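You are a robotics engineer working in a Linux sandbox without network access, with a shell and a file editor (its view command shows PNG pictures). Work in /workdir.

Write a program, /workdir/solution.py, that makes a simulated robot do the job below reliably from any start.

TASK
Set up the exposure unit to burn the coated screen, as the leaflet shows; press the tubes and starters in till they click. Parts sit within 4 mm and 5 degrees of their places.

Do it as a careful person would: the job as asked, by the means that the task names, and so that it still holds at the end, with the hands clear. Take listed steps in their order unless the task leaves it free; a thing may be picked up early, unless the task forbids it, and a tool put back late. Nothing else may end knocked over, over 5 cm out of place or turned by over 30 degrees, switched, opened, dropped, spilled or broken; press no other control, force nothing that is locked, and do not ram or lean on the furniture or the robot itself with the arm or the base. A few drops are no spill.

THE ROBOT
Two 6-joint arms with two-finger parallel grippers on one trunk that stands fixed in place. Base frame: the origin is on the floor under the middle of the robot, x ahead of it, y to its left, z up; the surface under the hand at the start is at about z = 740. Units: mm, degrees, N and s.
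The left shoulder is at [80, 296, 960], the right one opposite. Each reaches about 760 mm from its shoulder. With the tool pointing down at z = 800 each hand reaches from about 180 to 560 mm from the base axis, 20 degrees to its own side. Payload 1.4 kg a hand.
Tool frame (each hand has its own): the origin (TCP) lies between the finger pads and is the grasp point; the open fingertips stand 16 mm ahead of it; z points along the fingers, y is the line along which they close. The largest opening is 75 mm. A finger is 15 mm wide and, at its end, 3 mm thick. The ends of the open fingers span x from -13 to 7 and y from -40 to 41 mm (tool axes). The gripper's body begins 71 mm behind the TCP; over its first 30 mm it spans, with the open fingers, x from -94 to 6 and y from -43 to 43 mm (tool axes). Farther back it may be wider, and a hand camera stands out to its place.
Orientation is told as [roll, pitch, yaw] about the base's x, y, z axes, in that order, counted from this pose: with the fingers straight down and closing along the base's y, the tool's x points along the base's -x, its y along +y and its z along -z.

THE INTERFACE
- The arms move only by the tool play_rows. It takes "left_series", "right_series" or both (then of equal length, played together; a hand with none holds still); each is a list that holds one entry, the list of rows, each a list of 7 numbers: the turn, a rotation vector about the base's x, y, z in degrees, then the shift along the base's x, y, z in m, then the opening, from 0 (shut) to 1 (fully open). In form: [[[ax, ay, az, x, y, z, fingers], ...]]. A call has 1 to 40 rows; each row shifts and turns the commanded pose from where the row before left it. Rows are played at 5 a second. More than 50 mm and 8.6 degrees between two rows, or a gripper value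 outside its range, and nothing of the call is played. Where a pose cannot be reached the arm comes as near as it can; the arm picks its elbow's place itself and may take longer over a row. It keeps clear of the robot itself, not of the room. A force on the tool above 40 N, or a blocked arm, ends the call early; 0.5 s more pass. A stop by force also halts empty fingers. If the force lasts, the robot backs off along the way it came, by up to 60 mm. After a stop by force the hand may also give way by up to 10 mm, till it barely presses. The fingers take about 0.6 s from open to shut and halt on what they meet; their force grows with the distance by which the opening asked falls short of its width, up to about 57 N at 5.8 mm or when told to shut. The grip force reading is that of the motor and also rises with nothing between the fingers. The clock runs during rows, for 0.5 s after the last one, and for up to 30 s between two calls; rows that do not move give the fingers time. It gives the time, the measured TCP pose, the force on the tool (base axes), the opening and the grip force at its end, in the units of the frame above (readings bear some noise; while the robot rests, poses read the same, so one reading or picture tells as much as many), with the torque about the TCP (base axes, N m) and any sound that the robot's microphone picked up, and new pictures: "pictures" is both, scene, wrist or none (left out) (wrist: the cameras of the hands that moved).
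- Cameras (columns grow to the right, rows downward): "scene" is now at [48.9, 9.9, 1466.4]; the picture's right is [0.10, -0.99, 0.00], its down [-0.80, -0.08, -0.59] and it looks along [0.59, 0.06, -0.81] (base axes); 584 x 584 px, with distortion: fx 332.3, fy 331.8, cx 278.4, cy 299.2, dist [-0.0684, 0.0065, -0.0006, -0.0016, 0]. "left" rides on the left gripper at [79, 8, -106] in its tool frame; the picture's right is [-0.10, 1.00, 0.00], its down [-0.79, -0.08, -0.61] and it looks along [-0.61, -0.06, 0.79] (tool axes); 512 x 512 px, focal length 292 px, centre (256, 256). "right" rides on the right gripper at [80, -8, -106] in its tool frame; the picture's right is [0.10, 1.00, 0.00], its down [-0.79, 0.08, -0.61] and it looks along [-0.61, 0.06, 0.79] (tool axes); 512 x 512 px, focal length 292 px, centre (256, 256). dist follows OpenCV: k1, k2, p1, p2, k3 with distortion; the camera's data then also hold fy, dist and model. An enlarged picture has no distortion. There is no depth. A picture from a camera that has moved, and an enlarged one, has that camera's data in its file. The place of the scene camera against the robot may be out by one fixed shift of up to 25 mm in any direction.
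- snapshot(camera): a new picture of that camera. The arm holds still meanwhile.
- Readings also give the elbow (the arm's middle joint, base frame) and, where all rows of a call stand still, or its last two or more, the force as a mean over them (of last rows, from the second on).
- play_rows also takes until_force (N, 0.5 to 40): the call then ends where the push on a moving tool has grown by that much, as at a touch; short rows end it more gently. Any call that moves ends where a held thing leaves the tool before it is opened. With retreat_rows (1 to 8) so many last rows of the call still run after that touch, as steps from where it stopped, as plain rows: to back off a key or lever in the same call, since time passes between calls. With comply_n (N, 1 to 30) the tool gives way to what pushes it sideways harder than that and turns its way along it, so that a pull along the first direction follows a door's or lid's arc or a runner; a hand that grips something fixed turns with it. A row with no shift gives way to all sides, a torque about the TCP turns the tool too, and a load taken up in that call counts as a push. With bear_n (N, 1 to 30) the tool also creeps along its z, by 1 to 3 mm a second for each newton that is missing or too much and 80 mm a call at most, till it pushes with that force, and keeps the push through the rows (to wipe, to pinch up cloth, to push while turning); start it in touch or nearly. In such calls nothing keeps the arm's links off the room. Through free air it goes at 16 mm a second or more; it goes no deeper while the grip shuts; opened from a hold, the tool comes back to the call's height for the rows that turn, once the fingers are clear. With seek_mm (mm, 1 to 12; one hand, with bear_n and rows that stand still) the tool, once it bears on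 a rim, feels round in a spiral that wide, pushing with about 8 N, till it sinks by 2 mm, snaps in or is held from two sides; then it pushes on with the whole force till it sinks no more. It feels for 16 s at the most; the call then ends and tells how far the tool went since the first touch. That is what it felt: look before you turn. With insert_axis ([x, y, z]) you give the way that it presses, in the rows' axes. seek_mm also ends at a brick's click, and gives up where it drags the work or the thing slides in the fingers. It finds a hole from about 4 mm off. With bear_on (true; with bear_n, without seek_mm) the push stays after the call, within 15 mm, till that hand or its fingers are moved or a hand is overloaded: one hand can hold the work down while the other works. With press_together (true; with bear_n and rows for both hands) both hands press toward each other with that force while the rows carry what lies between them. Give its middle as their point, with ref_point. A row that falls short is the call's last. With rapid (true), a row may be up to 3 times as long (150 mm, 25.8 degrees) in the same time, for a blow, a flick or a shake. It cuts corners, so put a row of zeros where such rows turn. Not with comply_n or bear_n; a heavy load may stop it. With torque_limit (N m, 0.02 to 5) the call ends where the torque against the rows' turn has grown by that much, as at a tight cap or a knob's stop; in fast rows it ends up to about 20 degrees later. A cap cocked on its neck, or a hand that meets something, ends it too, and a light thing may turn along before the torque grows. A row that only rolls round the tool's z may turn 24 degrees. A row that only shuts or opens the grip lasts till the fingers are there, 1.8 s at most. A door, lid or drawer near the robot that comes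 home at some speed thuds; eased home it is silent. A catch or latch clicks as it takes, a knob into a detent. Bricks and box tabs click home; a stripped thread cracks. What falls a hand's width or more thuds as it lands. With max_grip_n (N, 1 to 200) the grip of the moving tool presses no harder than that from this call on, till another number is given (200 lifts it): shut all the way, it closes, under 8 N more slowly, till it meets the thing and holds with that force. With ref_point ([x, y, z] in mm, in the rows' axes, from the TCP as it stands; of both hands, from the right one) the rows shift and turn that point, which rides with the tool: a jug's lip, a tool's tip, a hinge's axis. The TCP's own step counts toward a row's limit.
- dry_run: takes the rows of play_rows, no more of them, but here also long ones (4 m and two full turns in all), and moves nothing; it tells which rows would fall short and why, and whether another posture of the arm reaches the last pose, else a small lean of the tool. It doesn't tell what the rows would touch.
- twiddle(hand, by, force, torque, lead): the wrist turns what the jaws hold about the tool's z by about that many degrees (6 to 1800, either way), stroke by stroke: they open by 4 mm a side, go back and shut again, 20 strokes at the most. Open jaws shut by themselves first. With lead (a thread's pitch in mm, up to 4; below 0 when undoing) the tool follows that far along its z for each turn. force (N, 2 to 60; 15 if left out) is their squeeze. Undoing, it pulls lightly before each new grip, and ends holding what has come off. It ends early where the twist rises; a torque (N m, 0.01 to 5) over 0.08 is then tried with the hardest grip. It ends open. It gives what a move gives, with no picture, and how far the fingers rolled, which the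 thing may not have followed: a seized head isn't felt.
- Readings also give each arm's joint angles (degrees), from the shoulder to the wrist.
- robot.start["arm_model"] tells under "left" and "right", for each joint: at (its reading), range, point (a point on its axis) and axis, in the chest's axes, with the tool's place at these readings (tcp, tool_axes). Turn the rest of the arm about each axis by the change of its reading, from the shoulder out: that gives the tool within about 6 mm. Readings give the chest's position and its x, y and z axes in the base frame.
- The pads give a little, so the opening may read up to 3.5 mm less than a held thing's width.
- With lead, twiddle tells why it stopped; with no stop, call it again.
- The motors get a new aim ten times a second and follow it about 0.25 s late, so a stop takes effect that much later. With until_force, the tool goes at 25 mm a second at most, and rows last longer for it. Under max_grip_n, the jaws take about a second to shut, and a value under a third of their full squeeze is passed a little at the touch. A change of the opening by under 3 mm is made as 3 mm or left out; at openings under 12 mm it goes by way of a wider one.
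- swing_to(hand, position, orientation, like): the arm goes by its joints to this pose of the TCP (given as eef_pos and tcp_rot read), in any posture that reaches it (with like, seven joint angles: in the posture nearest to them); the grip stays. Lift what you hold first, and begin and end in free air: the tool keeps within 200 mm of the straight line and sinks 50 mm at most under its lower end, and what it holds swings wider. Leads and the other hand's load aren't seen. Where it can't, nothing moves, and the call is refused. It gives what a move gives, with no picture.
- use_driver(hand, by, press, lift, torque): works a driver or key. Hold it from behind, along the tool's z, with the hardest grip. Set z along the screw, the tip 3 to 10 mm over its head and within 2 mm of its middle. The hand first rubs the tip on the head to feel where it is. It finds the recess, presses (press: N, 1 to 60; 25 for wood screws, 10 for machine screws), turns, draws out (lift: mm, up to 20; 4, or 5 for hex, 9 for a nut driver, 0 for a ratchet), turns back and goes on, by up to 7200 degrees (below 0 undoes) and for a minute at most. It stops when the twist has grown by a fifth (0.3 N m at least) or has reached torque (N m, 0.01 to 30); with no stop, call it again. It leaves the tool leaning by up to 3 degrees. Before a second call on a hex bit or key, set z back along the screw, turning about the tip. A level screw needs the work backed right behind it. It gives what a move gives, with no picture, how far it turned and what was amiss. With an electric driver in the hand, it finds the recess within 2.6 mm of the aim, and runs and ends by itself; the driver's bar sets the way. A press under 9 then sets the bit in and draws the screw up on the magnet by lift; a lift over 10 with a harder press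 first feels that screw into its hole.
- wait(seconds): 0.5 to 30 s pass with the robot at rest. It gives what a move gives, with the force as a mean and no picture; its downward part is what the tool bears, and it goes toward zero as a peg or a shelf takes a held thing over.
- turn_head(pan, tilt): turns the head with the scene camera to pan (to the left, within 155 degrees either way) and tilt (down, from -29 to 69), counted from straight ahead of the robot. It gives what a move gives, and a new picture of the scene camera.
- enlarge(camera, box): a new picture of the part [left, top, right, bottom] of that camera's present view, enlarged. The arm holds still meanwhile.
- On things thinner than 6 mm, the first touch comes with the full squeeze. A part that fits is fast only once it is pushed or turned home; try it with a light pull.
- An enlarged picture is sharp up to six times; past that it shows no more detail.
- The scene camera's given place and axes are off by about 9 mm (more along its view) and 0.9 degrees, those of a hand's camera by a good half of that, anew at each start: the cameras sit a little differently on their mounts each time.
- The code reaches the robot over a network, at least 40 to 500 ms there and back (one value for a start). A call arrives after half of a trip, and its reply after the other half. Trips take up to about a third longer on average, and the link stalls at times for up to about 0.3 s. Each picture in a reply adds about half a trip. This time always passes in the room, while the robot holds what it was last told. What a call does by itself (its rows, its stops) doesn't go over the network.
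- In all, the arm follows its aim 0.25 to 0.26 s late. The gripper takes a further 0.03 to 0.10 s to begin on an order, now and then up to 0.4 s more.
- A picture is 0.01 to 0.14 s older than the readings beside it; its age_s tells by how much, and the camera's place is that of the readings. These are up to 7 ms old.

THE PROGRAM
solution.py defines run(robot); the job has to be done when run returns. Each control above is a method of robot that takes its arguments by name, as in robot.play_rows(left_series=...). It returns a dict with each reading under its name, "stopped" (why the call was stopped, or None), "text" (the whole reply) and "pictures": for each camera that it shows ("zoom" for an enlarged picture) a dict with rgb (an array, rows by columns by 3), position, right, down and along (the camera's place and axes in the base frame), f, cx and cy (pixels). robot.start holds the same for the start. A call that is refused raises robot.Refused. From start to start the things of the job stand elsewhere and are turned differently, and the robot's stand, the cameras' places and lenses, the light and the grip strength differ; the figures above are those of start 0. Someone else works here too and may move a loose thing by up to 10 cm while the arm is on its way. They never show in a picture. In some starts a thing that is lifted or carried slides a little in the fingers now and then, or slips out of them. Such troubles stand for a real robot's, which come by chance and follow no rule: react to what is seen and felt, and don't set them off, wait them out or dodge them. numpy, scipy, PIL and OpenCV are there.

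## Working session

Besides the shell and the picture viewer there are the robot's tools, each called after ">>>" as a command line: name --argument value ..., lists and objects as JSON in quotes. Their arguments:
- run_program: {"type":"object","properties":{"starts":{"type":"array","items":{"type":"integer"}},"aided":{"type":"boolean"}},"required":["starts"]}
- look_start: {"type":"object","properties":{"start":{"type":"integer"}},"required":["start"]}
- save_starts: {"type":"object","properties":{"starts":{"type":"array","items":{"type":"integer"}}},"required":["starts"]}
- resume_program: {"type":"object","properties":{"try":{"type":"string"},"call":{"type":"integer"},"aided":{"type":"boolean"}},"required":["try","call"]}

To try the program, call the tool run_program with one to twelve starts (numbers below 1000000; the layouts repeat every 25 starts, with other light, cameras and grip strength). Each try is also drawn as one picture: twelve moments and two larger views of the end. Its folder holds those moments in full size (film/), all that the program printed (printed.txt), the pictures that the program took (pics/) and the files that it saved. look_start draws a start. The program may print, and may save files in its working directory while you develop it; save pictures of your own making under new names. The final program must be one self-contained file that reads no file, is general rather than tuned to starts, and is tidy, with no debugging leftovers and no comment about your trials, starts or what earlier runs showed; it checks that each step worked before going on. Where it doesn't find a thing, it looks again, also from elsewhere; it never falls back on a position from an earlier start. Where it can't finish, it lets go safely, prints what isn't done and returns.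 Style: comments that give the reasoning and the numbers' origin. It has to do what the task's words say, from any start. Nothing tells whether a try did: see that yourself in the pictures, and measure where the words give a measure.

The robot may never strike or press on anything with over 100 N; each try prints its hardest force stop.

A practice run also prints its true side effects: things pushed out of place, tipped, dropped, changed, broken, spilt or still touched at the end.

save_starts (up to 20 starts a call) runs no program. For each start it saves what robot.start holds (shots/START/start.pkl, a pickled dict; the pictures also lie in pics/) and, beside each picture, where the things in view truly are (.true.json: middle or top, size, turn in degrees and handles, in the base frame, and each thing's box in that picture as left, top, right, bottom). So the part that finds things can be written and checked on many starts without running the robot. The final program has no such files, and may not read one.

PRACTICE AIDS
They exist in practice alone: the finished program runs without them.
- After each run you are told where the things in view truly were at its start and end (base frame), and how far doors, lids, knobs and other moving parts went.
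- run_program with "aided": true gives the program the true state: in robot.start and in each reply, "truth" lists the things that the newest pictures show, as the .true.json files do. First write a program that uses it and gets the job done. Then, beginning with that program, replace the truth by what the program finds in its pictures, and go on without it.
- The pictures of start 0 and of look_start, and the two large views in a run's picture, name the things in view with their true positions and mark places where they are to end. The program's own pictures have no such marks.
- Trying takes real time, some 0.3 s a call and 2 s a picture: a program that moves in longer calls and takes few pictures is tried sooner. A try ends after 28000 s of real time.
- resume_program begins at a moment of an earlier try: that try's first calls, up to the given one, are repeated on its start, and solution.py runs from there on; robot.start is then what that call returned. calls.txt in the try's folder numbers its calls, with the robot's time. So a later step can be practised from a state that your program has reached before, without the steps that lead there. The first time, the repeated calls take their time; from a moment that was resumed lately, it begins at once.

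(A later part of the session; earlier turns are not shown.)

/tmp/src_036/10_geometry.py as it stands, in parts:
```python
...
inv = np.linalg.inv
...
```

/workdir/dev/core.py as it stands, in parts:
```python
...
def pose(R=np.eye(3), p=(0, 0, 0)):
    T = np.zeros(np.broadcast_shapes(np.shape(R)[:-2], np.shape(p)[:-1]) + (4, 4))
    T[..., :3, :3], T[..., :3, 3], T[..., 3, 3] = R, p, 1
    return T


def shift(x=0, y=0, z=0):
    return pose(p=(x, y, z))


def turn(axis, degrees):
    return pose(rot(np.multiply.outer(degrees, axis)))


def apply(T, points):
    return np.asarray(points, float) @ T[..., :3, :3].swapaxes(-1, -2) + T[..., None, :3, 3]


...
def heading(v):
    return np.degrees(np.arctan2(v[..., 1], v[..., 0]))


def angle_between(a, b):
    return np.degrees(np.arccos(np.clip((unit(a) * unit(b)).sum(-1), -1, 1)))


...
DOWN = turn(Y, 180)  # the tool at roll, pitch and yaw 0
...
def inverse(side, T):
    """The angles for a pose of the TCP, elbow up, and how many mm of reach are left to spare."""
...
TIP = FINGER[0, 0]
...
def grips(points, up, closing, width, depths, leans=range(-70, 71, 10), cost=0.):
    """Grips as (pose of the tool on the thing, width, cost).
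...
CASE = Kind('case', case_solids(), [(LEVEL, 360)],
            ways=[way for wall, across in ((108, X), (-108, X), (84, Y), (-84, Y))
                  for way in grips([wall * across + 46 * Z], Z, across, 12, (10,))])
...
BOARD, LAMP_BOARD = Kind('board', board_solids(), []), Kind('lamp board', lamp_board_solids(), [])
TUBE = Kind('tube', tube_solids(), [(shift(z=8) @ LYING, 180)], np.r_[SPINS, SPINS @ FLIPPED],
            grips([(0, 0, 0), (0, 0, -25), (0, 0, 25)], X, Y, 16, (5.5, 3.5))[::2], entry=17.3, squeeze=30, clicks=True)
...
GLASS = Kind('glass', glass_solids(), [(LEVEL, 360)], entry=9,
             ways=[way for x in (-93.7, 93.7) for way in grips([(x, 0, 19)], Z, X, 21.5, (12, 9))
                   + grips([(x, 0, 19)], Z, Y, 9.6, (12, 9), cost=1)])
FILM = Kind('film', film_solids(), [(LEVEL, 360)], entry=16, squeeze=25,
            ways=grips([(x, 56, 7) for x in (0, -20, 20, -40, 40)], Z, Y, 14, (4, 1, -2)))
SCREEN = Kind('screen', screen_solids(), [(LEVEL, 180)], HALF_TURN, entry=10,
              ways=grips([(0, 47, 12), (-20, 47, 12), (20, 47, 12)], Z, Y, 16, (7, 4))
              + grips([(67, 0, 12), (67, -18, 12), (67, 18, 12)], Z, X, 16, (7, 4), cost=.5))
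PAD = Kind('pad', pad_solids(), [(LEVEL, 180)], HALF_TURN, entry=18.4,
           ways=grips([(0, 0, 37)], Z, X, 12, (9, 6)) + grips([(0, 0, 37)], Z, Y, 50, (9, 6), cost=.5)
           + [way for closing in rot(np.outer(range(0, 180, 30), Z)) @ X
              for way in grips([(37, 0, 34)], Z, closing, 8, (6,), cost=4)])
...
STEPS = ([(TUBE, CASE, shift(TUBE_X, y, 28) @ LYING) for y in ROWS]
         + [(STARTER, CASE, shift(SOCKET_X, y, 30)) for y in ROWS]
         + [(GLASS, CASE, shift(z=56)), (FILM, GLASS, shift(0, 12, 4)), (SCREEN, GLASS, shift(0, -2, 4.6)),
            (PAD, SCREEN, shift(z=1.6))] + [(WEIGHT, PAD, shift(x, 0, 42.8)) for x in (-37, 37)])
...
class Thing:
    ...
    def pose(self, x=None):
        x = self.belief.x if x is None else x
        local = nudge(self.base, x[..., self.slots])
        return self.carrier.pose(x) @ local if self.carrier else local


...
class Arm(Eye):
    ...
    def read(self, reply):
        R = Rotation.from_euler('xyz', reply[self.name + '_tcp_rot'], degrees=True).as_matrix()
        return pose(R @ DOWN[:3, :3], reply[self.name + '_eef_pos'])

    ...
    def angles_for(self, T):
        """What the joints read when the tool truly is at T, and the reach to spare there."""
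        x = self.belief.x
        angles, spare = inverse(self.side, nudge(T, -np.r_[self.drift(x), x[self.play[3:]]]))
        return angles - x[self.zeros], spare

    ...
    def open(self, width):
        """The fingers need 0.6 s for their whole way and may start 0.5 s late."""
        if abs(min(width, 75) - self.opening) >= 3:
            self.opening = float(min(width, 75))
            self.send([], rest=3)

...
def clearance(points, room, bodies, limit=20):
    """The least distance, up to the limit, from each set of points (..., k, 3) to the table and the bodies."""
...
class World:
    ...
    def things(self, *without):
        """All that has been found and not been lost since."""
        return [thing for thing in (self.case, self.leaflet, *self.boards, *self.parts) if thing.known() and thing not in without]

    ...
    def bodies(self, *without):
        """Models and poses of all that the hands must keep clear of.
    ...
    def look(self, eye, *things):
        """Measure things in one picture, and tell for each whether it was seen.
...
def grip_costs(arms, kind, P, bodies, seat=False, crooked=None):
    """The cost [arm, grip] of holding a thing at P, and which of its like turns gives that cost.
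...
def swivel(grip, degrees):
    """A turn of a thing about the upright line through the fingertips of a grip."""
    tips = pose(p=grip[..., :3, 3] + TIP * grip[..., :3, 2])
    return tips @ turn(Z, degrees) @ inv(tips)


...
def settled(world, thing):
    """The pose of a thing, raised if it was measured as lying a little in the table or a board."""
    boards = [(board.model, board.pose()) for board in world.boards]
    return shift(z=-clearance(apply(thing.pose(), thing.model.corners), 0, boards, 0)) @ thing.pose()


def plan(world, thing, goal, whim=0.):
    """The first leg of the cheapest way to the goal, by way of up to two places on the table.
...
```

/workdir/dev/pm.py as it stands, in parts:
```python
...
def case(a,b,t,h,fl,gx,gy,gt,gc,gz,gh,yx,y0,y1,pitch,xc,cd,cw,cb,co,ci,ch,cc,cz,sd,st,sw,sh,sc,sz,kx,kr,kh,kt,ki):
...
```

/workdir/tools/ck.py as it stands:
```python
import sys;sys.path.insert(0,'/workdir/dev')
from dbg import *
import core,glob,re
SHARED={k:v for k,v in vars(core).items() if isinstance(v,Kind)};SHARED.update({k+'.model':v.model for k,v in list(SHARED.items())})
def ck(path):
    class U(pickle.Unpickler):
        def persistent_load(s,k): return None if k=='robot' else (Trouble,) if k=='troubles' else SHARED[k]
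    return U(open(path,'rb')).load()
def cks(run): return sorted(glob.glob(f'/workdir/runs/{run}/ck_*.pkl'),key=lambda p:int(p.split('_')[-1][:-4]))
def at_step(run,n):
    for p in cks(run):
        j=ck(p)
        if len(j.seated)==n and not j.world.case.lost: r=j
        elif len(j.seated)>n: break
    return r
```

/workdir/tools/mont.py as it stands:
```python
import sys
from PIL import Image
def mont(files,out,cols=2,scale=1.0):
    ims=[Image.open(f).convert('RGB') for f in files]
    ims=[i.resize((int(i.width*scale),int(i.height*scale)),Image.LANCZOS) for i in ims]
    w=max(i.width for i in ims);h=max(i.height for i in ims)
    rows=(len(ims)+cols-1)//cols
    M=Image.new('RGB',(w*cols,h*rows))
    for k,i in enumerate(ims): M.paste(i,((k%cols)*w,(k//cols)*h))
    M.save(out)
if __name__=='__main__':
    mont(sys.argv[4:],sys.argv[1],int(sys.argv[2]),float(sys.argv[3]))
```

```bash
cd /workdir && cat > /tmp/cr2.py <<'E'
import sys;sys.path.insert(0,'/workdir/tools')
from ck import *
for run in sys.argv[1:]:
    for p in cks(run):
        j=ck(p)
        if len(j.seated)==7: break
    w=j.world;f=[t for t in w.parts if t.kind is FILM][0];g=[t for t in w.parts if t.kind is GLASS][0]
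    P=settled(w,f);bodies=w.bodies(f)
    print(run,[(t.kind.name,t.pose()[:3,3].round(),round(heading(t.pose()[:3,0]))) for t in w.things() if t.kind in (PAD,SCREEN,BOARD,CASE,FILM)])
    sheet=FILM.filling[FILM.filling[:, 2] == 0] + 5 * Z
    for twist in (-50,-35,-20,0,20,35,50):
        c=grip_costs(w.arms,FILM,P,bodies,crooked=swivel(FILM.grips,twist))[0]
        c0=grip_costs(w.arms,FILM,P,None,crooked=swivel(FILM.grips,twist))[0]
        tips=FILM.grips[:,:3,3]+TIP*FILM.grips[:,:3,2]
        for x in (-40,-20,0,20,40):
            i=np.flatnonzero(abs(tips[:,0]-x)<5);k=i[c[1,i].argmin()];k0=i[c0[1,i].argmin()]
            if np.isfinite(c0[1,k0]):
                T=P@swivel(FILM.grips[k0],twist)@FILM.grips[k0]
                swept = apply(P @ swivel(FILM.grips[k], np.linspace(0, twist, 9)[1:]), sheet)
                print('  twist',twist,'x',x,'cost %.1f free %.1f'%(c[1,k],c0[1,k0]),'lean %.0f'%angle_between(T[:3,2],-Z),'spare %.0f'%w.arms[1].angles_for(T)[1],w.arms[1].angles_for(T)[0].round(),'swept %.1f'%clearance(swept, 0, bodies, 5).min())
for lean in (0,10,20,30,35,40,45,50):
    o=[]
    for roll in (0,90,180):
        r=np.arange(500,900,2.);T=pose(p=np.c_[60+r,-300+0*r,752+0*r])@turn(Y,-lean)@DOWN@turn(Z,roll)@shift(z=-16)
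        a,s=inverse(-1,T);o.append((60+r[s>20].max(),a[s>20][-1].round()) if (s>20).any() else None)
    print(lean,o)
E
python /tmp/cr2.py 038_start36 038_start57
```

```text
038_start36 [('case', array([482., -27., 740.]), 180), ('board', array([569., 313., 740.]), -90), ('film', array([ 650., -243.,  748.]), -95), ('screen', array([449., 457., 747.]), 104), ('pad', array([ 652., -422.,  747.]), 53)]
  twist -50 x -40 cost 8.7 free 7.1 lean 50 spare 14 [  3.  77. -49. -70.  24.  22.] swept 4.9
  twist -50 x -20 cost 8.1 free 6.4 lean 50 spare 16 [  1.  76. -47. -70.  26.  23.] swept 4.9
  twist -50 x 0 cost 7.5 free 5.7 lean 50 spare 18 [ -1.  75. -46. -70.  27.  25.] swept 4.9
  twist -50 x 20 cost 7.6 free 5.8 lean 50 spare 18 [ -3.  75. -45. -69.  28.  26.] swept 4.8
  twist -50 x 40 cost 6.4 free 5.8 lean 50 spare 18 [ -5.  75. -45. -69.  30.  28.] swept 4.8
038_start57 [('case', array([ 455., -129.,  740.]), -3), ('board', array([503., 259., 740.]), -91), ('film', array([ 631., -321.,  750.]), -107), ('screen', array([412., 364., 748.]), 126), ('pad', array([ 641., -487.,  751.]), 154)]
  twist -50 x -40 cost 5.3 free 3.7 lean 50 spare 44 [ -5.  67. -29. -82.  23.  15.] swept 4.2
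  twist -50 x -20 cost 5.2 free 3.5 lean 50 spare 47 [ -8.  66. -27. -83.  24.  16.] swept 5.0
  twist -50 x 0 cost 4.9 free 3.1 lean 50 spare 50 [-10.  66. -26. -83.  26.  18.] swept 5.0
  twist -50 x 20 cost 5.2 free 3.3 lean 50 spare 51 [-12.  65. -25. -82.  27.  19.] swept 5.0
  twist -50 x 40 cost 3.9 free 3.2 lean 50 spare 52 [-14.  65. -25. -82.  29.  21.] swept 5.0
  twist -35 x -40 cost 6.0 free 5.6 lean 50 spare 20 [ -8.  74. -45. -67.  35.  29.] swept 5.0
  twist -35 x -20 cost 5.7 free 5.2 lean 50 spare 22 [-10.  73. -43. -67.  36.  31.] swept 5.0
  twist -35 x 0 cost 5.3 free 4.7 lean 50 spare 23 [-12.  73. -43. -66.  37.  33.] swept 5.0
  twist -35 x 20 cost 5.5 free 4.9 lean 50 spare 23 [-14.  73. -42. -65.  38.  35.] swept 5.0
  twist -35 x 40 cost 5.6 free 4.9 lean 50 spare 23 [-16.  73. -43. -63.  40.  37.] swept 5.0
  twist 50 x 40 cost 9.5 free 7.6 lean 50 spare 13 [  1.  77. -51. -56. -39. -51.] swept -4.4
0 [None, (np.float64(570.0), array([ -5.,  68., -43., -25.,  -0., -85.])), (np.float64(616.0), array([   0.,   68.,  -43.,  -25.,   -0., -180.]))]
10 [(np.float64(574.0), array([  0.,  68., -44., -34.,  -0.,   0.])), (np.float64(616.0), array([ -5.,  69., -44., -35.,   1., -85.])), (np.float64(662.0), array([   0.,   70.,  -44.,  -36.,   -0., -180.]))]
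20 [(np.float64(620.0), array([  0.,  69., -44., -45.,  -0.,   0.])), (np.float64(660.0), array([ -5.,  70., -43., -47.,   2., -86.])), (np.float64(704.0), array([   0.,   72.,  -43.,  -48.,   -0., -180.]))]
30 [(np.float64(664.0), array([  0.,  70., -43., -56.,  -0.,   0.])), (np.float64(702.0), array([ -5.,  73., -44., -59.,   2., -86.])), (np.float64(742.0), array([   0.,   75.,  -44.,  -61.,   -0., -180.]))]
35 [(np.float64(686.0), array([  0.,  71., -44., -62.,  -0.,   0.])), (np.float64(720.0), array([ -5.,  74., -43., -65.,   3., -86.])), (np.float64(758.0), array([   0.,   77.,  -44.,  -68.,   -0., -180.]))]
40 [(np.float64(706.0), array([  0.,  72., -43., -69.,  -0.,   0.])), (np.float64(738.0), array([ -4.,  75., -43., -72.,   3., -87.])), (np.float64(772.0), array([   0.,   79.,  -43.,  -75.,   -0., -180.]))]
45 [(np.float64(726.0), array([  0.,  74., -44., -75.,  -0.,   0.])), (np.float64(754.0), array([ -4.,  77., -43., -79.,   3., -87.])), (np.float64(784.0), array([   0.,   81.,  -43.,  -82.,   -0., -180.]))]
50 [(np.float64(744.0), array([  0.,  75., -44., -81.,  -0.,   0.])), (np.float64(768.0), array([ -4.,  79., -43., -85.,   3., -87.])), (np.float64(794.0), array([   0.,   83.,  -44.,  -89.,   -0., -180.]))]
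```

View /workdir/runs/038_start36/film/10_770s.png

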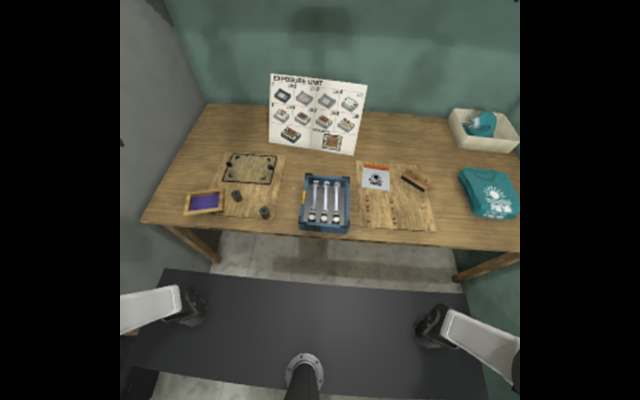

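```bash
cd /workdir && grep -n "missed the tube" runs/038_start37/log.txt | head -12; awk '/c11[0-9] |c1[2-9][0-9] /{p=1} p{print; n++} n>95{exit}' runs/038_start37/log.txt | cut -c1-170
```

```text
194:!! grip Trouble('the fingers missed the tube') 
195:!! carry Trouble('the fingers missed the tube') 
196:!! advance Trouble('the fingers missed the tube') 
240:!! grip Trouble('the fingers missed the tube') 
241:!! carry Trouble('the fingers missed the tube') 
242:!! advance Trouble('the fingers missed the tube') 
286:!! grip Trouble('the fingers missed the tube') 
287:!! carry Trouble('the fingers missed the tube') 
288:!! advance Trouble('the fingers missed the tube') 
332:!! grip Trouble('the fingers missed the tube') 
333:!! carry Trouble('the fingers missed the tube') 
334:!! advance Trouble('the fingers missed the tube') 
    l c110 t217 at [458.8 112.3 793.8] lag [-3.1 -2.6 -3.2] [-0.3  0.3  0.2 -0.  -0.6  0.6] sp121 F [ 2. -1.  2.] w 12.2
       miss [-3.1 -3.5 -0.1 -0.6  0.4 -0.1]
>> let_go c110 09:49:06
    l c111 t219 at [458.7 110.9 793.9] lag [-3.  -1.2 -3.3] [-0.1  0.2  0.4 -0.2 -0.5  0.1] sp120 F [1. 0. 1.] w 22.1
    l c112 t220 at [453.  111.5 805.4] lag [ 2.3 -1.9  4.7] [-0.1 -0.2 -0.9  0.8  0.1  0.2] sp120 F [ 1. -0. -1.] w 22.1
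       miss [ 2.2 -2.8  7.7 -0.3 -0.4 -0.2]
    l c113 t221 at [448.4 105.6 835. ] lag [ 1.6 -1.6  4.2] [-0.1 -0.  -0.9  0.9  0.2  0.3] sp113 F [ 1. -1. -2.] w 22.1
       miss [ 1.4 -2.4  7.2 -0.1 -0.4 -0.2]
<< let_go None
>> inspect case c113 09:49:08
    l c114 t223 at [448.2 105.2 836.2] lag [ 1.8 -1.2  3. ] [ 0.  -0.1 -0.6  0.4 -0.1  0.1] sp113 F [ 0. -0.  0.] w 74.9
    l c115 t226 at [497.8  72.3 907.4] lag [-0.1  0.3 -2.6] [ 0.1  0.3  0.  -0.  -0.3 -0.1] sp38 F [-8.  3. -2.] w 74.9
  look23 left case True sc [0.76, 0.76] n 1375 innov [-1.5 -0.3  0.2 -0.3  0.1  0.9] moved [-1.1  0.1  0.  -0.   0.   0.8]
<< inspect None
<< drag None
<< prepare False
>> prepare 0 c116 09:49:11
>> overviews c116 09:49:11
<< overviews .
<< prepare True
CHECKPOINT 116
>> advance 0 c116 09:49:45
>> overviews c116 09:49:45
<< overviews .
>> carry Leg(right 5.3 last=True lean 30) case c116 09:49:46
>> grip Leg(right 5.3 last=True lean 30) c116 09:49:46
    r c117 t258 at [ 304.  -387.9 1202.4] lag [-0.8  0.8 -0.2] [ 0.2 -0.4  0.5 -0.3 -0.1  0. ] sp60 F [-0. -0.  0.] w 25.9
    l c118 t263 at [ 304.2  387.5 1203.1] lag [-1.5  0.6 -0.7] [ 0.2  0.2 -0.3  0.6 -0.  -0.1] sp61 F [ 0. -1.  1.] w 74.9
    r c119 t267 at [ 477.  -302.3  825.2] lag [ 0.8  2.3 -3. ] [ 0.3  0.7 -0.5  0.1  0.1  0. ] sp116 F [0. 0. 0.] w 25.9
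  look24 right tube True sc [0.9] n 253 innov [-2.2  4.6  1.2  0.5  0.2  0.4] moved [-0.9  2.   1.1  0.4 -0.   0.2]
       displacement 2.8
    r c121 t269 at [ 477.6 -291.4  792. ] lag [ 0.1  2.5 -1.2] [ 0.3  0.3 -0.2  0.1  0.2 -0.3] sp120 F [ 4. -2. -0.] w 25.9
       miss [-0.3 -0.2  1.9  0.  -0.1 -0.4]
  look25 right tube True sc [0.86] n 269 innov [-0.6  1.1  0.4 -0.   0.   0.1] moved [-0.2  0.3  0.2  0.1 -0.   0. ]
       displacement 3.4
    r c123 t270 at [ 478.2 -287.4  785.8] lag [-1.3  1.5 -2.4] [ 0.1  0.3  0.1 -0.2  0.3 -0.6] sp122 F [ 5. -2. -1.] w 25.9
       miss [-1.3 -1.  -1.2  0.1  0.2 -0.4]
    r c124 t271 at [ 477.  -287.3  777.1] lag [-1.3  2.  -1.7] [ 0.1  0.2  0.2 -0.3  0.3 -0.6] sp124 F [ 0. -0.  2.] w 25.9
       miss [ 0.1  0.4  0.6 -0.  -0.1  0.1]
    r c125 t272 at [ 476.9 -286.   774.1] lag [-1.1  2.3 -2.9] [ 0.2  0.3  0.3 -0.6  0.3 -0.6] sp125 F [-0.  0.  1.] w 25.9
       miss [ 0.3  0.2 -1.3  0.  -0.1  0.1]
    r c126 t273 at [ 477.6 -285.   772.6] lag [-1.5  1.5 -2.6] [ 0.1  0.2  0.4 -0.5  0.2 -0.5] sp125 F [ 0. -0.  1.] w 25.9
       miss [-0.4 -0.8  0.3 -0.1  0.  -0. ]
    r c127 t280 at [ 475.  -285.1  769.9] lag [1.1 1.6 0.1] [ 0.1  0.2 -0.4  0.2  0.3  0. ] sp127 F [-1.  0. -0.] w 18.9
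!! grip Trouble('the fingers missed the tube') 
!! carry Trouble('the fingers missed the tube') 
!! advance Trouble('the fingers missed the tube') 
>> empty_hand c127 09:50:20
    r c128 t281 at [ 474.7 -286.6  769.5] lag [-1.2  3.  -2.2] [ 0.4  0.3  0.1 -0.2  0.1 -0.5] sp128 F [-6.  0.  3.] w 18.9
>> let_go . c128 09:50:23
    r c129 t282 at [ 475.1 -284.9  769.7] lag [-1.6  1.3 -2.4] [ 0.   0.3  0.1 -0.1  0.3 -0.3] sp128 F [-1.  1.  0.] w 25.9
    r c130 t284 at [ 472.6 -288.8  783. ] lag [ 0.3 -1.   3.3] [-0.1 -0.1 -0.6  1.   0.  -0.2] sp128 F [ 5.  1. -2.] w 25.9
       miss [ 1.8 -2.6  5.9 -0.2  0.  -0. ]
    r c131 t285 at [ 469.2 -296.1  810.7] lag [ 3.4 -0.9  4.7] [-0.1  0.1 -1.3  1.1  0.1  0.2] sp123 F [ 2.  1. -2.] w 25.9
       miss [ 4.7 -2.6  7.3 -0.2 -0.5  0.4]
<< let_go None
<< empty_hand None
>> inspect case c131 09:50:26
    r c132 t289 at [ 297.3 -389.1 1205.9] lag [0.7 1.9 1.6] [ 0.7  0.1 -0.4  0.1 -0.6 -1. ] sp59 F [3. 1. 4.] w 25.9
    l c133 t294 at [495.   78.8 903.7] lag [ 1.2 -2.8 -3.8] [-0.2  0.9 -0.7 -0.   0.1  0.2] sp41 F [ 3. -2.  1.] w 74.9
  look26 left case True sc [0.75, 0.75] n 1420 innov [-1.3 -2.5  0.6 -0.1  0.  -0.2] moved [-0.5 -1.   0.  -0.   0.  -0.1]
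<< inspect None
>> inspect tube c134 09:50:33
    r c135 t296 at [ 296.3 -389.3 1206.9] lag [1.7 2.1 0.6] [ 0.9  0.2 -0.3  0.1 -0.7 -0.9] sp59 F [0. 0. 0.] w 74.9
    l c136 t301 at [ 307.5  385.9 1205.4] lag [-2.   2.4 -1.6] [ 0.8 -0.4  0.7 -0.2 -0.4 -0.4] sp58 F [ 0. -0.  0.] w 74.9
    r c137 t306 at [ 480.9 -255.   856.6] lag [-0.5  2.3 -1.3] [ 0.3  0.2 -0.   0.1  0.  -0.4] sp96 F [ 0. -1.  0.] w 74.9
  look27 right tube True sc [0.94] n 230 innov [ 0.5 -0.   0.  -0.1 -0.1 -1.2] moved [ 0.2  0.   0.1  0.  -0.  -0.3]
<< inspect None
>> review c138 09:50:40
<< review None
>> advance 1 c138 09:50:40
>> overviews c138 09:50:40
<< overviews .
>> carry Leg(right 6.1 last=True lean 30) case c138 09:50:41
>> grip Leg(right 6.1 last=True lean 30) c138 09:50:41
    r c139 t311 at [ 480.6 -253.2  855.3] lag [-0.2  0.5 -0. ] [ 0.1  0.  -0.   0.1 -0.  -0.1] sp96 F [-0.  0.  0.] w 25.9
    r c140 t316 at [ 475.6 -297.6  821. ] lag [ 0.1  1.  -1.1] [-0.   0.3 -0.2  0.2  0.4  0.2] sp116 F [-5.  2.  0.] w 25.9
  look28 right tube True sc [0.9] n 263 innov [-0.  -1.   0.   0.  -0.1 -1. ] moved [-0.1 -0.2 -0.1 -0.  -0.  -0.2]
       displacement 0.4
    r c142 t318 at [ 477.8 -294.9  794.1] lag [-1.3  2.8 -1.4] [ 0.2  0.2  0.   0.1  0.5 -0.2] sp122 F [ 2. -1.  0.] w 25.9
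       miss [-1.2  1.9 -0.2  0.1  0.2 -0.1]
  look29 right tube True sc [0.82] n 267 innov [-0.4  2.   0.4  0.   0.  -0.2] moved [-0.   0.3  0.2  0.1 -0.  -0. ]
       displacement 0.5
    r c144 t319 at [ 475.9 -289.5  784.7] lag [-0.9  3.1 -1.4] [ 0.2  0.4 -0.2  0.2  0.5 -0.5] sp126 F [-5. -0.  2.] w 25.9
       miss [ 0.5  0.3 -0.   0.   0.1 -0.2]
    r c145 t320 at [ 475.9 -287.4  777.5] lag [-0.3  3.  -1. ] [ 0.2  0.3 -0.1  0.   0.5 -0.2] sp126 F [-1. -0. -0.] w 25.9
       miss [ 0.7 -0.2  0.3  0.  -0.3  0.2]
    r c146 t321 at [ 477.  -285.9  773.6] lag [-0.7  2.5 -1.7] [ 0.2  0.3 -0.  -0.   0.4 -0. ] sp127 F [-1. -0.  2.] w 25.9
       miss [-0.3 -0.5 -0.6 -0.2 -0.   0.2]
    r c147 t328 at [ 474.9 -285.6  772.3] lag [ 1.4  2.2 -0.4] [ 0.2  0.2 -0.3 -0.1  0.3 -0.4] sp128 F [-0. -1.  1.] w 18.9
!! grip Trouble('the fingers missed the tube') 
!! carry Trouble('the fingers missed the tube') 
!! advance Trouble('the fingers missed the tube') 
>> empty_hand c147 09:50:59
    r c148 t329 at [ 474.8 -286.   772. ] lag [-0.6  2.9 -1.4] [ 0.2  0.3 -0.2  0.2  0.4 -0.3] sp128 F [-1. -1.  2.] w 18.9
>> let_go . c148 09:51:02
```

```bash
cd /workdir && python - <<'E'
import glob,re,numpy as np
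for f in sorted(glob.glob('runs/0[23]*_start*/log.txt')):
    if int(f[5:8])<24 or int(f[5:8]) in (30,31,32,33,34): continue
    L=open(f).read().splitlines();trouble=-99;n=0
    for i,l in enumerate(L):
        if l.startswith('!!'): trouble=i
        m=re.match(r'\s+look(\d+) (\w+) (\w+) (\w+) .*moved \[(.*)\]',l)
        if m:
            v=np.array(m[5].split(),float)
            if np.hypot(*v[:2])>22 and i-trouble>40: print(f[5:-8],m[1],m[3],v)
        if 'not where it was' in l and l.startswith('!! grip'): print(f[5:-8],i,l)
E
```

```text
025_start13 6 screen [-23.  -19.   33.5  -1.9  -0.8  -0.8]
025_start7 393 !! grip Trouble('the starter is not where it was') 
025_start7 609 !! grip Trouble('the starter is not where it was') 
027_start12 1184 !! grip Trouble('the screen is not where it was') 
027_start13 6 screen [-20.3 -17.2  30.5  -0.7   1.4   0.9]
027_start3 1156 !! grip Trouble('the weight is not where it was') 
027_start7 704 !! grip Trouble('the starter is not where it was') 
035_start29 541 !! grip Trouble('the starter is not where it was') 
035_start29 781 !! grip Trouble('the starter is not where it was') 
035_start29 812 !! grip Trouble('the starter is not where it was') 
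035_start29 843 !! grip Trouble('the starter is not where it was') 
035_start29 874 !! grip Trouble('the starter is not where it was') 
035_start29 905 !! grip Trouble('the starter is not where it was') 
035_start29 936 !! grip Trouble('the starter is not where it was') 
035_start38 1429 !! grip Trouble('the pad is not where it was') 
036_start10 435 !! grip Trouble('the starter is not where it was') 
037_start35 2 case [23.5 -3.5 -0.  -0.  -0.  -0.2]
037_start51 1205 !! grip Trouble('the weight is not where it was') 
038_start36 830 !! grip Trouble('the starter is not where it was') 
038_start57 1423 !! grip Trouble('the weight is not where it was') 
```

```bash
cd /workdir && sed -n 225,400p runs/038_start37/log.txt | grep -E "carry|look|w 1[0-9]\.|!! grip|<< grip" | cut -c1-170; grep -n -A3 "^12[6-8]\b" runs/038_start37/calls.txt | cut -c1-300 | head -20; python tools/mont.py v/a.png 3 1 runs/038_start37/ov/02{4,5,7}.jpg runs/038_start37/ov/0{29,33,37}.jpg
```

```text
  look28 right tube True sc [0.9] n 263 innov [-0.  -1.   0.   0.  -0.1 -1. ] moved [-0.1 -0.2 -0.1 -0.  -0.  -0.2]
  look29 right tube True sc [0.82] n 267 innov [-0.4  2.   0.4  0.   0.  -0.2] moved [-0.   0.3  0.2  0.1 -0.  -0. ]
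    r c147 t328 at [ 474.9 -285.6  772.3] lag [ 1.4  2.2 -0.4] [ 0.2  0.2 -0.3 -0.1  0.3 -0.4] sp128 F [-0. -1.  1.] w 18.9
!! grip Trouble('the fingers missed the tube') 
!! carry Trouble('the fingers missed the tube') 
    r c148 t329 at [ 474.8 -286.   772. ] lag [-0.6  2.9 -1.4] [ 0.2  0.3 -0.2  0.2  0.4 -0.3] sp128 F [-1. -1.  2.] w 18.9
  look30 left case True sc [0.74, 0.74] n 1415 innov [-0.5 -1.1  0.5 -0.1 -0.  -0.1] moved [-0.1 -0.3  0.  -0.  -0.  -0. ]
  look31 right tube True sc [0.93] n 244 innov [ 0.3 -1.1 -0.2  0.   0.  -1.1] moved [ 0.1 -0.2  0.   0.  -0.  -0.2]
>> carry Leg(right 5.9 last=True lean 30) case c158 09:51:21
  look32 right tube True sc [0.89] n 263 innov [ 0.5 -1.5 -0.1 -0.1 -0.1 -1. ] moved [ 0.  -0.2 -0.1 -0.  -0.  -0.2]
  look33 right tube True sc [0.86] n 265 innov [-0.3  1.4  0.2  0.  -0.  -0.2] moved [-0.   0.1  0.1  0.1 -0.  -0. ]
    r c167 t377 at [ 475.4 -286.7  771.8] lag [ 2.5  1.4 -0.8] [ 0.2  0.3 -0.2 -0.5  0.  -0.5] sp128 F [ 0. -1.  0.] w 18.6
!! grip Trouble('the fingers missed the tube') 
!! carry Trouble('the fingers missed the tube') 
    r c168 t378 at [ 475.1 -286.5  771.7] lag [ 0.1  0.9 -0.8] [ 0.1  0.2 -0.1 -0.1  0.1 -0.6] sp127 F [-2.  0.  1.] w 18.6
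  look34 left case True sc [0.74, 0.75] n 1407 innov [-0.5 -1.1  0.5 -0.1 -0.  -0.1] moved [-0.1 -0.2  0.  -0.  -0.  -0. ]
  look35 right tube True sc [0.94] n 232 innov [ 0.3 -0.6 -0.3 -0.  -0.1 -0.3] moved [ 0.  -0.1  0.   0.  -0.  -0. ]
>> carry Leg(right 5.9 last=True lean 30) case c178 09:52:03
  look36 right tube True sc [0.89] n 263 innov [ 0.4 -1.6  0.2 -0.1 -0.1 -0.5] moved [-0.  -0.2 -0.  -0.   0.  -0.1]
  look37 right tube True sc [0.86] n 267 innov [ 0.1  1.3 -0.   0.   0.  -0. ] moved [ 0.   0.1  0.1  0.1 -0.  -0. ]
    r c187 t426 at [ 474.9 -286.4  771.6] lag [ 0.8  2.  -1.9] [ 0.2  0.6 -0.5  0.1  0.2 -0.3] sp129 F [-0. -0.  2.] w 18.6
!! grip Trouble('the fingers missed the tube') 
!! carry Trouble('the fingers missed the tube') 
    r c188 t428 at [ 474.9 -286.2  771.6] lag [-0.3  2.6 -2.2] [ 0.2  0.4 -0.2 -0.1  0.3 -0.6] sp129 F [ 2. -1.  2.] w 18.6
  look38 left case True sc [0.74, 0.75] n 1391 innov [-0.3 -1.2  0.5 -0.1  0.  -0.1] moved [-0.  -0.2  0.  -0.   0.  -0. ]
  look39 right tube True sc [0.95] n 232 innov [-0.3 -0.6  0.2  0.   0.2  1. ] moved [-0.  -0.1 -0.  -0.   0.   0.1]
>> carry Leg(right 5.8 last=True lean 30) case c198 09:52:45
  look40 right tube True sc [0.89] n 263 innov [-0.2 -1.3 -0.3  0.  -0.   0.8] moved [-0.  -0.1  0.   0.  -0.   0.1]
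  look41 right tube True sc [0.88] n 268 innov [0.  1.2 0.5 0.  0.  0.4] moved [ 0.   0.1  0.1  0.1 -0.   0. ]
    r c208 t472 at [ 477.8 -286.6  773.5] lag [-0.5  2.2 -1. ] [ 0.2  0.3 -0.3  0.4  0.3  0.1] sp125 F [ 1. -1.  2.] w 14.4
<< grip True
    r c209 t473 at [ 474.3 -286.2  789.2] lag [2.6 2.1 5. ] [ 0.1 -0.6 -0.2  0.1  0.5 -0.3] sp121 F [-1.  0. -1.] w 14.4
    r c210 t474 at [ 478.5 -285.7  806.4] lag [1.5 1.2 4.1] [ 0.  -0.5 -0.1  0.1  0.4 -0.3] sp119 F [ 0.  0. -1.] w 14.4
  look42 right tube True sc [0.84] n 197 innov [ 0.6  1.3 -0.5  0.2 -0.   0.1] moved [ 0.6  1.1 -0.4  0.2 -0.   0.1]
    r c212 t479 at [523.7   8.4 835. ] lag [ 1.4  1.  -2. ] [ 0.   0.6 -0.7  0.1 -0.  -0.1] sp57 F [-0. -1.  0.] w 14.4
  look43 right case True sc [0.7] n 992 innov [ 1.6  0.  -1.2  0.7  0.3  0.5] moved [ 1.3 -0.3 -0.   0.   0.   0.2]
  look43 right tube True sc [0.72, 0.73] n 89 innov [-0.1 -0.2  0.8  0.  -0.  -0.3] moved [-0.  -0.   0.1 -0.   0.  -0. ]
    r c214 t480 at [524.9   6.1 814.5] lag [3.7 1.5 0.5] [-0.1  0.7 -1.2  0.3  0.1  0.3] sp58 F [2. 2. 1.] w 14.4
  look44 right case True sc [0.66] n 877 innov [ 0.8 -0.3 -0.3  0.2  0.1  0.1] moved [ 0.3 -0.1 -0.   0.  -0.   0. ]
  look44 right tube True sc [0.67, 0.71] n 83 innov [ 0.2  0.6  0.2 -0.   0.  -0.1] moved [ 0.   0.1  0.  -0.   0.  -0. ]
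    r c216 t482 at [527.6   6.8 813.3] lag [ 3.9  0.9 -0. ] [-0.2  0.5 -0.8 -0.2  0.4  0.3] sp57 F [-4. -1. -0.] w 14.4
    r c217 t483 at [529.2   7.6 805.4] lag [ 2.5 -0.5 -1.6] [-0.3  0.1  0.5 -1.2  0.6  0.3] sp57 F [-1. -0.  1.] w 14.4
126:126 272.9 s play_rows
127:127 279.6 s play_rows
128:128 281.2 s play_rows
129-129 282.5 s play_rows
130-130 283.6 s play_rows
131-131 284.7 s play_rows
```

View /workdir/v/a.png

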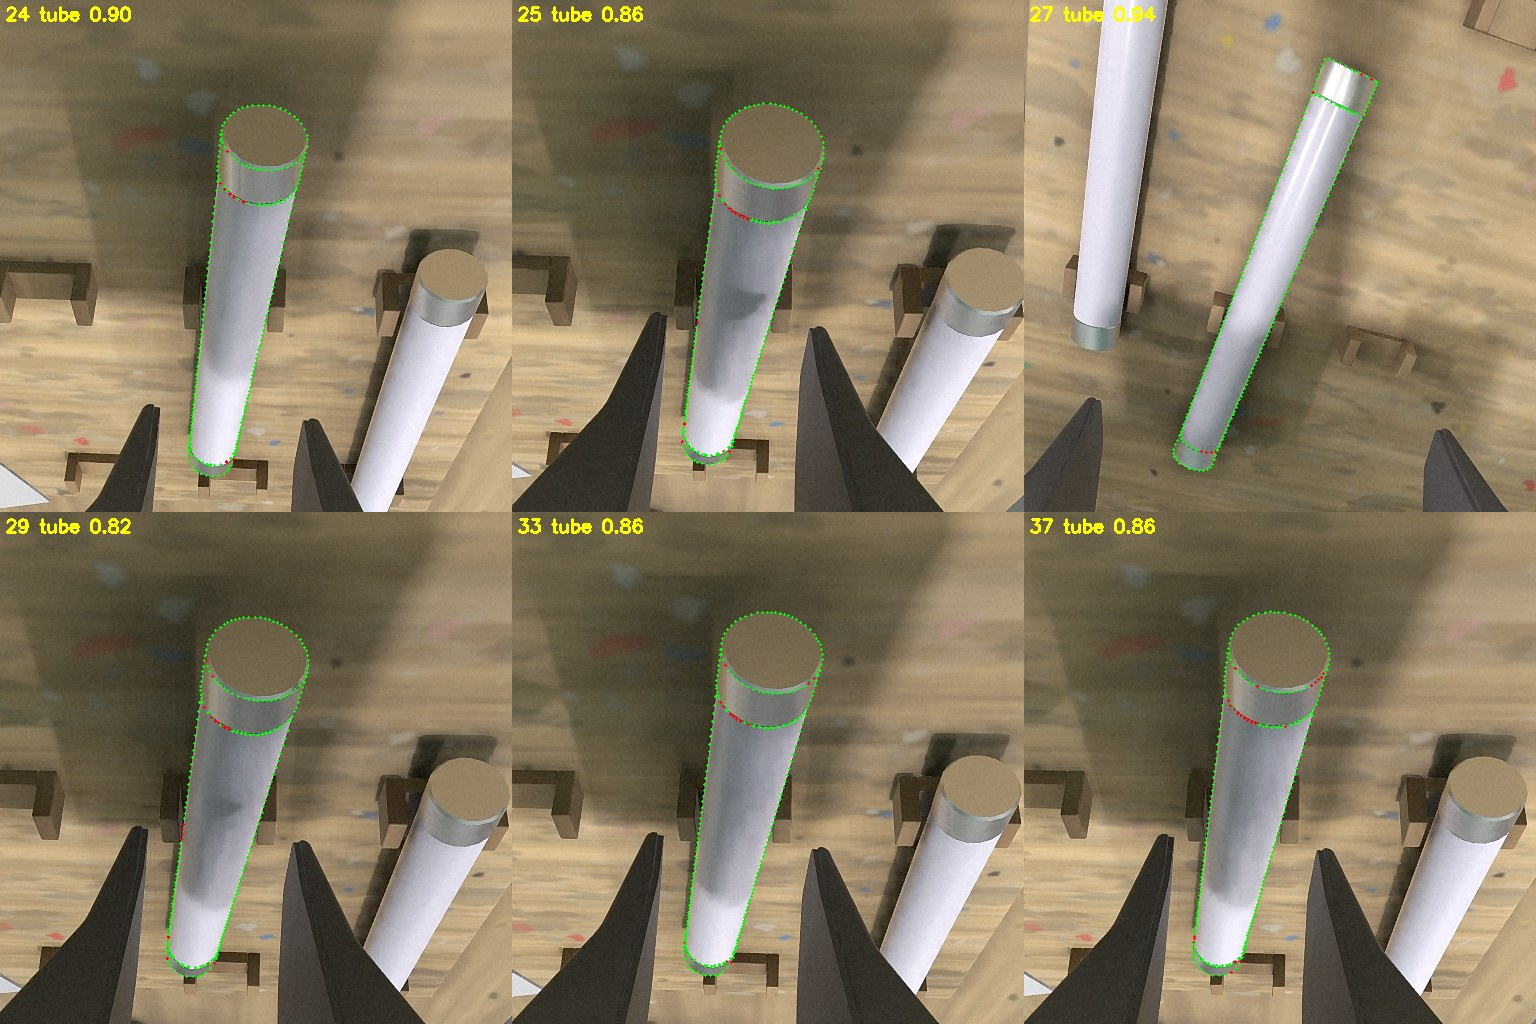

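```bash
cd /workdir && cat > /tmp/cr3.py <<'E'
import sys;sys.path.insert(0,'/workdir/tools')
from ck import *
j=ck('runs/038_start37/ck_116.pkl');w=j.world;B=w.boards[1].pose()
print(B[:3,3],heading(B[:3,0]))
for t in w.parts:
    if t.kind is TUBE:
        print((inv(B)@t.pose())[:3,2:].T.round(2).tolist())
        leg=plan(w,t,w.case.pose()@STEPS[0][2]);T=inv(B)@t.pose()@leg.hold;print(leg.cost,apply(T,[(6.5,0,16),(-7,0,16),(-14,0,8)]).round(1))
for run in sorted(glob.glob('/workdir/runs/03[678]_start*')):
    run=run.split('/')[-1];w=ck(cks(run)[1]).world;B=w.boards[1].pose()
    print(run,[(inv(B)@t.pose())[:3,3].round().tolist() for t in w.parts if t.kind is TUBE and not t.lost])
E
python /tmp/cr3.py; sed -n 50,70p src/10_geometry.py; cat src/20_model.py | head -60
```

```text
[ 567.17 -281.62  740.  ] -91.1013473672648
[[-0.99, 0.08, -0.07], [-17.5, -85.88, 13.49]]
5.336665511131287 [[ 11.6 -88.3   9.2]
 [ -0.4 -87.2  15.1]
 [ -3.2 -86.8  25.4]]
[[-1.0, -0.01, -0.02], [-55.74, -136.24, 14.72]]
5.804283380508423 [[ -26.8 -135.9    8.9]
 [ -38.6 -136.    15.5]
 [ -40.8 -135.8   25.9]]
[[-0.97, 0.24, -0.01], [154.82, -37.25, 11.01]]
7.296709775924683 [[158.6 -38.3   4.8]
 [147.2 -35.4  11.4]
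 [145.2 -34.7  21.8]]
036_start10 [[-57.0, -37.0, 14.0], [-57.0, -86.0, 16.0], [-55.0, -133.0, 14.0]]
036_start25 [[-64.0, -146.0, 21.0], [-65.0, -97.0, 22.0], [35.0, -143.0, 18.0]]
036_start26 [[-69.0, -102.0, 24.0], [-70.0, -150.0, 24.0], [125.0, 22.0, 17.0]]
036_start27 [[-62.0, -95.0, 16.0], [75.0, 24.0, 15.0], [-63.0, -143.0, 19.0]]
036_start33 [[6.0, -96.0, 19.0], [-63.0, -144.0, 20.0], [25.0, -174.0, 18.0]]
036_start9 [[-67.0, -51.0, 22.0], [-66.0, -146.0, 21.0], [75.0, 53.0, 16.0]]
037_start28 [[-156.0, -115.0, 15.0], [-64.0, -46.0, 21.0], [100.0, -39.0, 16.0]]
037_start35 [[-56.0, -33.0, 14.0], [-56.0, -81.0, 14.0], [-53.0, -129.0, 12.0]]
037_start50 [[-60.0, -140.0, 17.0], [-60.0, -92.0, 16.0], [41.0, -135.0, 11.0]]
037_start51 [[-62.0, -94.0, 20.0], [-63.0, -142.0, 19.0], [132.0, 31.0, 16.0]]
038_start34 [[-59.0, -42.0, 18.0], [-57.0, -137.0, 15.0], [83.0, 64.0, 12.0]]
038_start36 [[-61.0, -45.0, 18.0], [-61.0, -141.0, 19.0], [-100.0, -93.0, 16.0]]
038_start37 [[-17.0, -86.0, 13.0], [-56.0, -136.0, 15.0], [155.0, -37.0, 11.0]]
038_start39 [[-64.0, -44.0, 20.0], [-43.0, -132.0, 15.0], [139.0, -12.0, 15.0]]
038_start52 [[-63.0, -93.0, 18.0], [75.0, 27.0, 14.0], [-63.0, -141.0, 18.0]]
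038_start53 [[-156.0, -113.0, 13.0], [-63.0, -43.0, 18.0], [102.0, -37.0, 14.0]]
038_start54 [[-59.0, -43.0, 15.0], [-60.0, -91.0, 16.0], [115.0, -156.0, 13.0]]
038_start55 [[88.0, -16.0, 12.0], [-61.0, -137.0, 17.0], [-60.0, -89.0, 14.0]]
038_start56 [[31.0, -138.0, 16.0], [130.0, 25.0, 16.0], [-66.0, -99.0, 22.0]]
038_start57 [[-68.0, -50.0, 21.0], [-69.0, -99.0, 20.0], [108.0, -133.0, 19.0]]
038_start58 [[4.0, -95.0, 19.0], [-64.0, -144.0, 20.0], [24.0, -173.0, 18.0]]
038_start63 [[-67.0, -50.0, 20.0], [-67.0, -98.0, 20.0], [-66.0, -147.0, 18.0]]

def nudge(T, step):
    """T shifted by step[:3] and turned about its own origin by step[3:], both in the outer axes."""
    return pose(rot(step[..., 3:]) @ T[..., :3, :3], T[..., :3, 3] + step[..., :3])


def gap(A, B):
    """The step that nudges B into A."""
    R = A[..., :3, :3] @ B[..., :3, :3].swapaxes(-1, -2)
    angle = Rotation.from_matrix(R.reshape(-1, 3, 3)).as_rotvec(degrees=True).reshape(R.shape[:-1])
    return np.concatenate([A[..., :3, 3] - B[..., :3, 3], angle], -1)


def stride(step):
    """The length of a step as the robot limits its rows, to which 8.6 degrees are as much as 50 mm."""
    return max(norm(step[:3]), norm(step[3:]) * 50 / 8.6)


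def heading(v):
    return np.degrees(np.arctan2(v[..., 1], v[..., 0]))

# ------------------------------------------------------------------------------------------------
# Models: things are built of convex solids, each of one material.
# ------------------------------------------------------------------------------------------------

# A material's usual colour in the pictures, the spread of its log brightness and how widely its hue
# varies (1 for paint, more for metal that mirrors what is around it). Only the differences across
# an edge are ever used, so the light and a camera's colour cast drop out. What lies behind a model
# is taken for the first one, the wood of the table. Anything may lie behind a finger, so it is
# given that same colour, which expects no particular step.
MATERIALS = {
    'wood': ((150, 122, 78), .35, 1), 'blue': ((62, 95, 122), .4, 1), 'black': ((42, 42, 42), .35, 1),
    'hole': ((20, 18, 16), .3, 1), 'white': ((185, 182, 170), .3, 1), 'floor': ((135, 132, 128), .45, 1),
    'yellow': ((205, 165, 35), .3, 1), 'purple': ((78, 55, 125), .35, 1), 'orange': ((190, 95, 38), .3, 1),
    'green': ((45, 115, 62), .3, 1), 'lamp': ((185, 178, 195), .3, 1), 'film': ((175, 175, 178), .3, 1),
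    'beech': ((160, 125, 75), .35, 1), 'steel': ((85, 85, 85), .6, 1), 'mirror': ((82, 72, 55), .5, 3),
    'cap': ((130, 118, 95), .6, 4), 'chrome': ((130, 135, 125), .7, 1),
    'cradle': ((105, 75, 45), .35, 1), 'finger': ((150, 122, 78), .4, 1),
    'board': ((160, 130, 80), .35, 1), 'room': ((110, 110, 105), 1, 6),
    'hand': ((48, 47, 46), .4, 1), 'clear': ((0, 0, 0), 1, 1)}
MATERIAL = {name: i for i, name in enumerate(MATERIALS)}


def block(x0, x1, y0, y1, z0, z1):
    return np.array([(x, y, z) for x in (x0, x1) for y in (y0, y1) for z in (z0, z1)], float)


def prism(axis, start, end, section):
    """A section of (across, z) points, drawn out along 'x' or 'y'."""
    return np.array([(a, u, z) if axis == 'x' else (u, a, z) for a in (start, end) for u, z in section], float)


def lathe(profile, x=0, y=0, sides=24):
    """A profile of (radius, z) points, spun about an upright axis through x, y."""
    a = np.arange(sides) * 2 * np.pi / sides
    return np.vstack([np.c_[x + r * np.cos(a), y + r * np.sin(a), np.full(sides, z)] for r, z in profile])


def placed(solids, T):
    return [(apply(T, points), *rest) for points, *rest in solids]


def mirrored(solids, *axes):
    """The solids together with their mirror images along the given axes."""
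    for axis in axes:
        solids = solids + [(points * (1 - 2 * axis), *rest) for points, *rest in solids]
    return solids


class Model:
    """Solids are (corner points, material) or (corner points, material, radius of the edges).

    'clear' solids are in the way but not seen; 'hand' solids hide things but are not looked for.
    """

    def __init__(self, solids):
        self.source, self.solids, edges, normals, rounding = solids, [], [], [], []
        for points, material, *radius in solids:
            hull = ConvexHull(points)
            planes = hull.equations
            same = np.abs(planes[:, None] - planes[None]).max(2) < 1e-4
```

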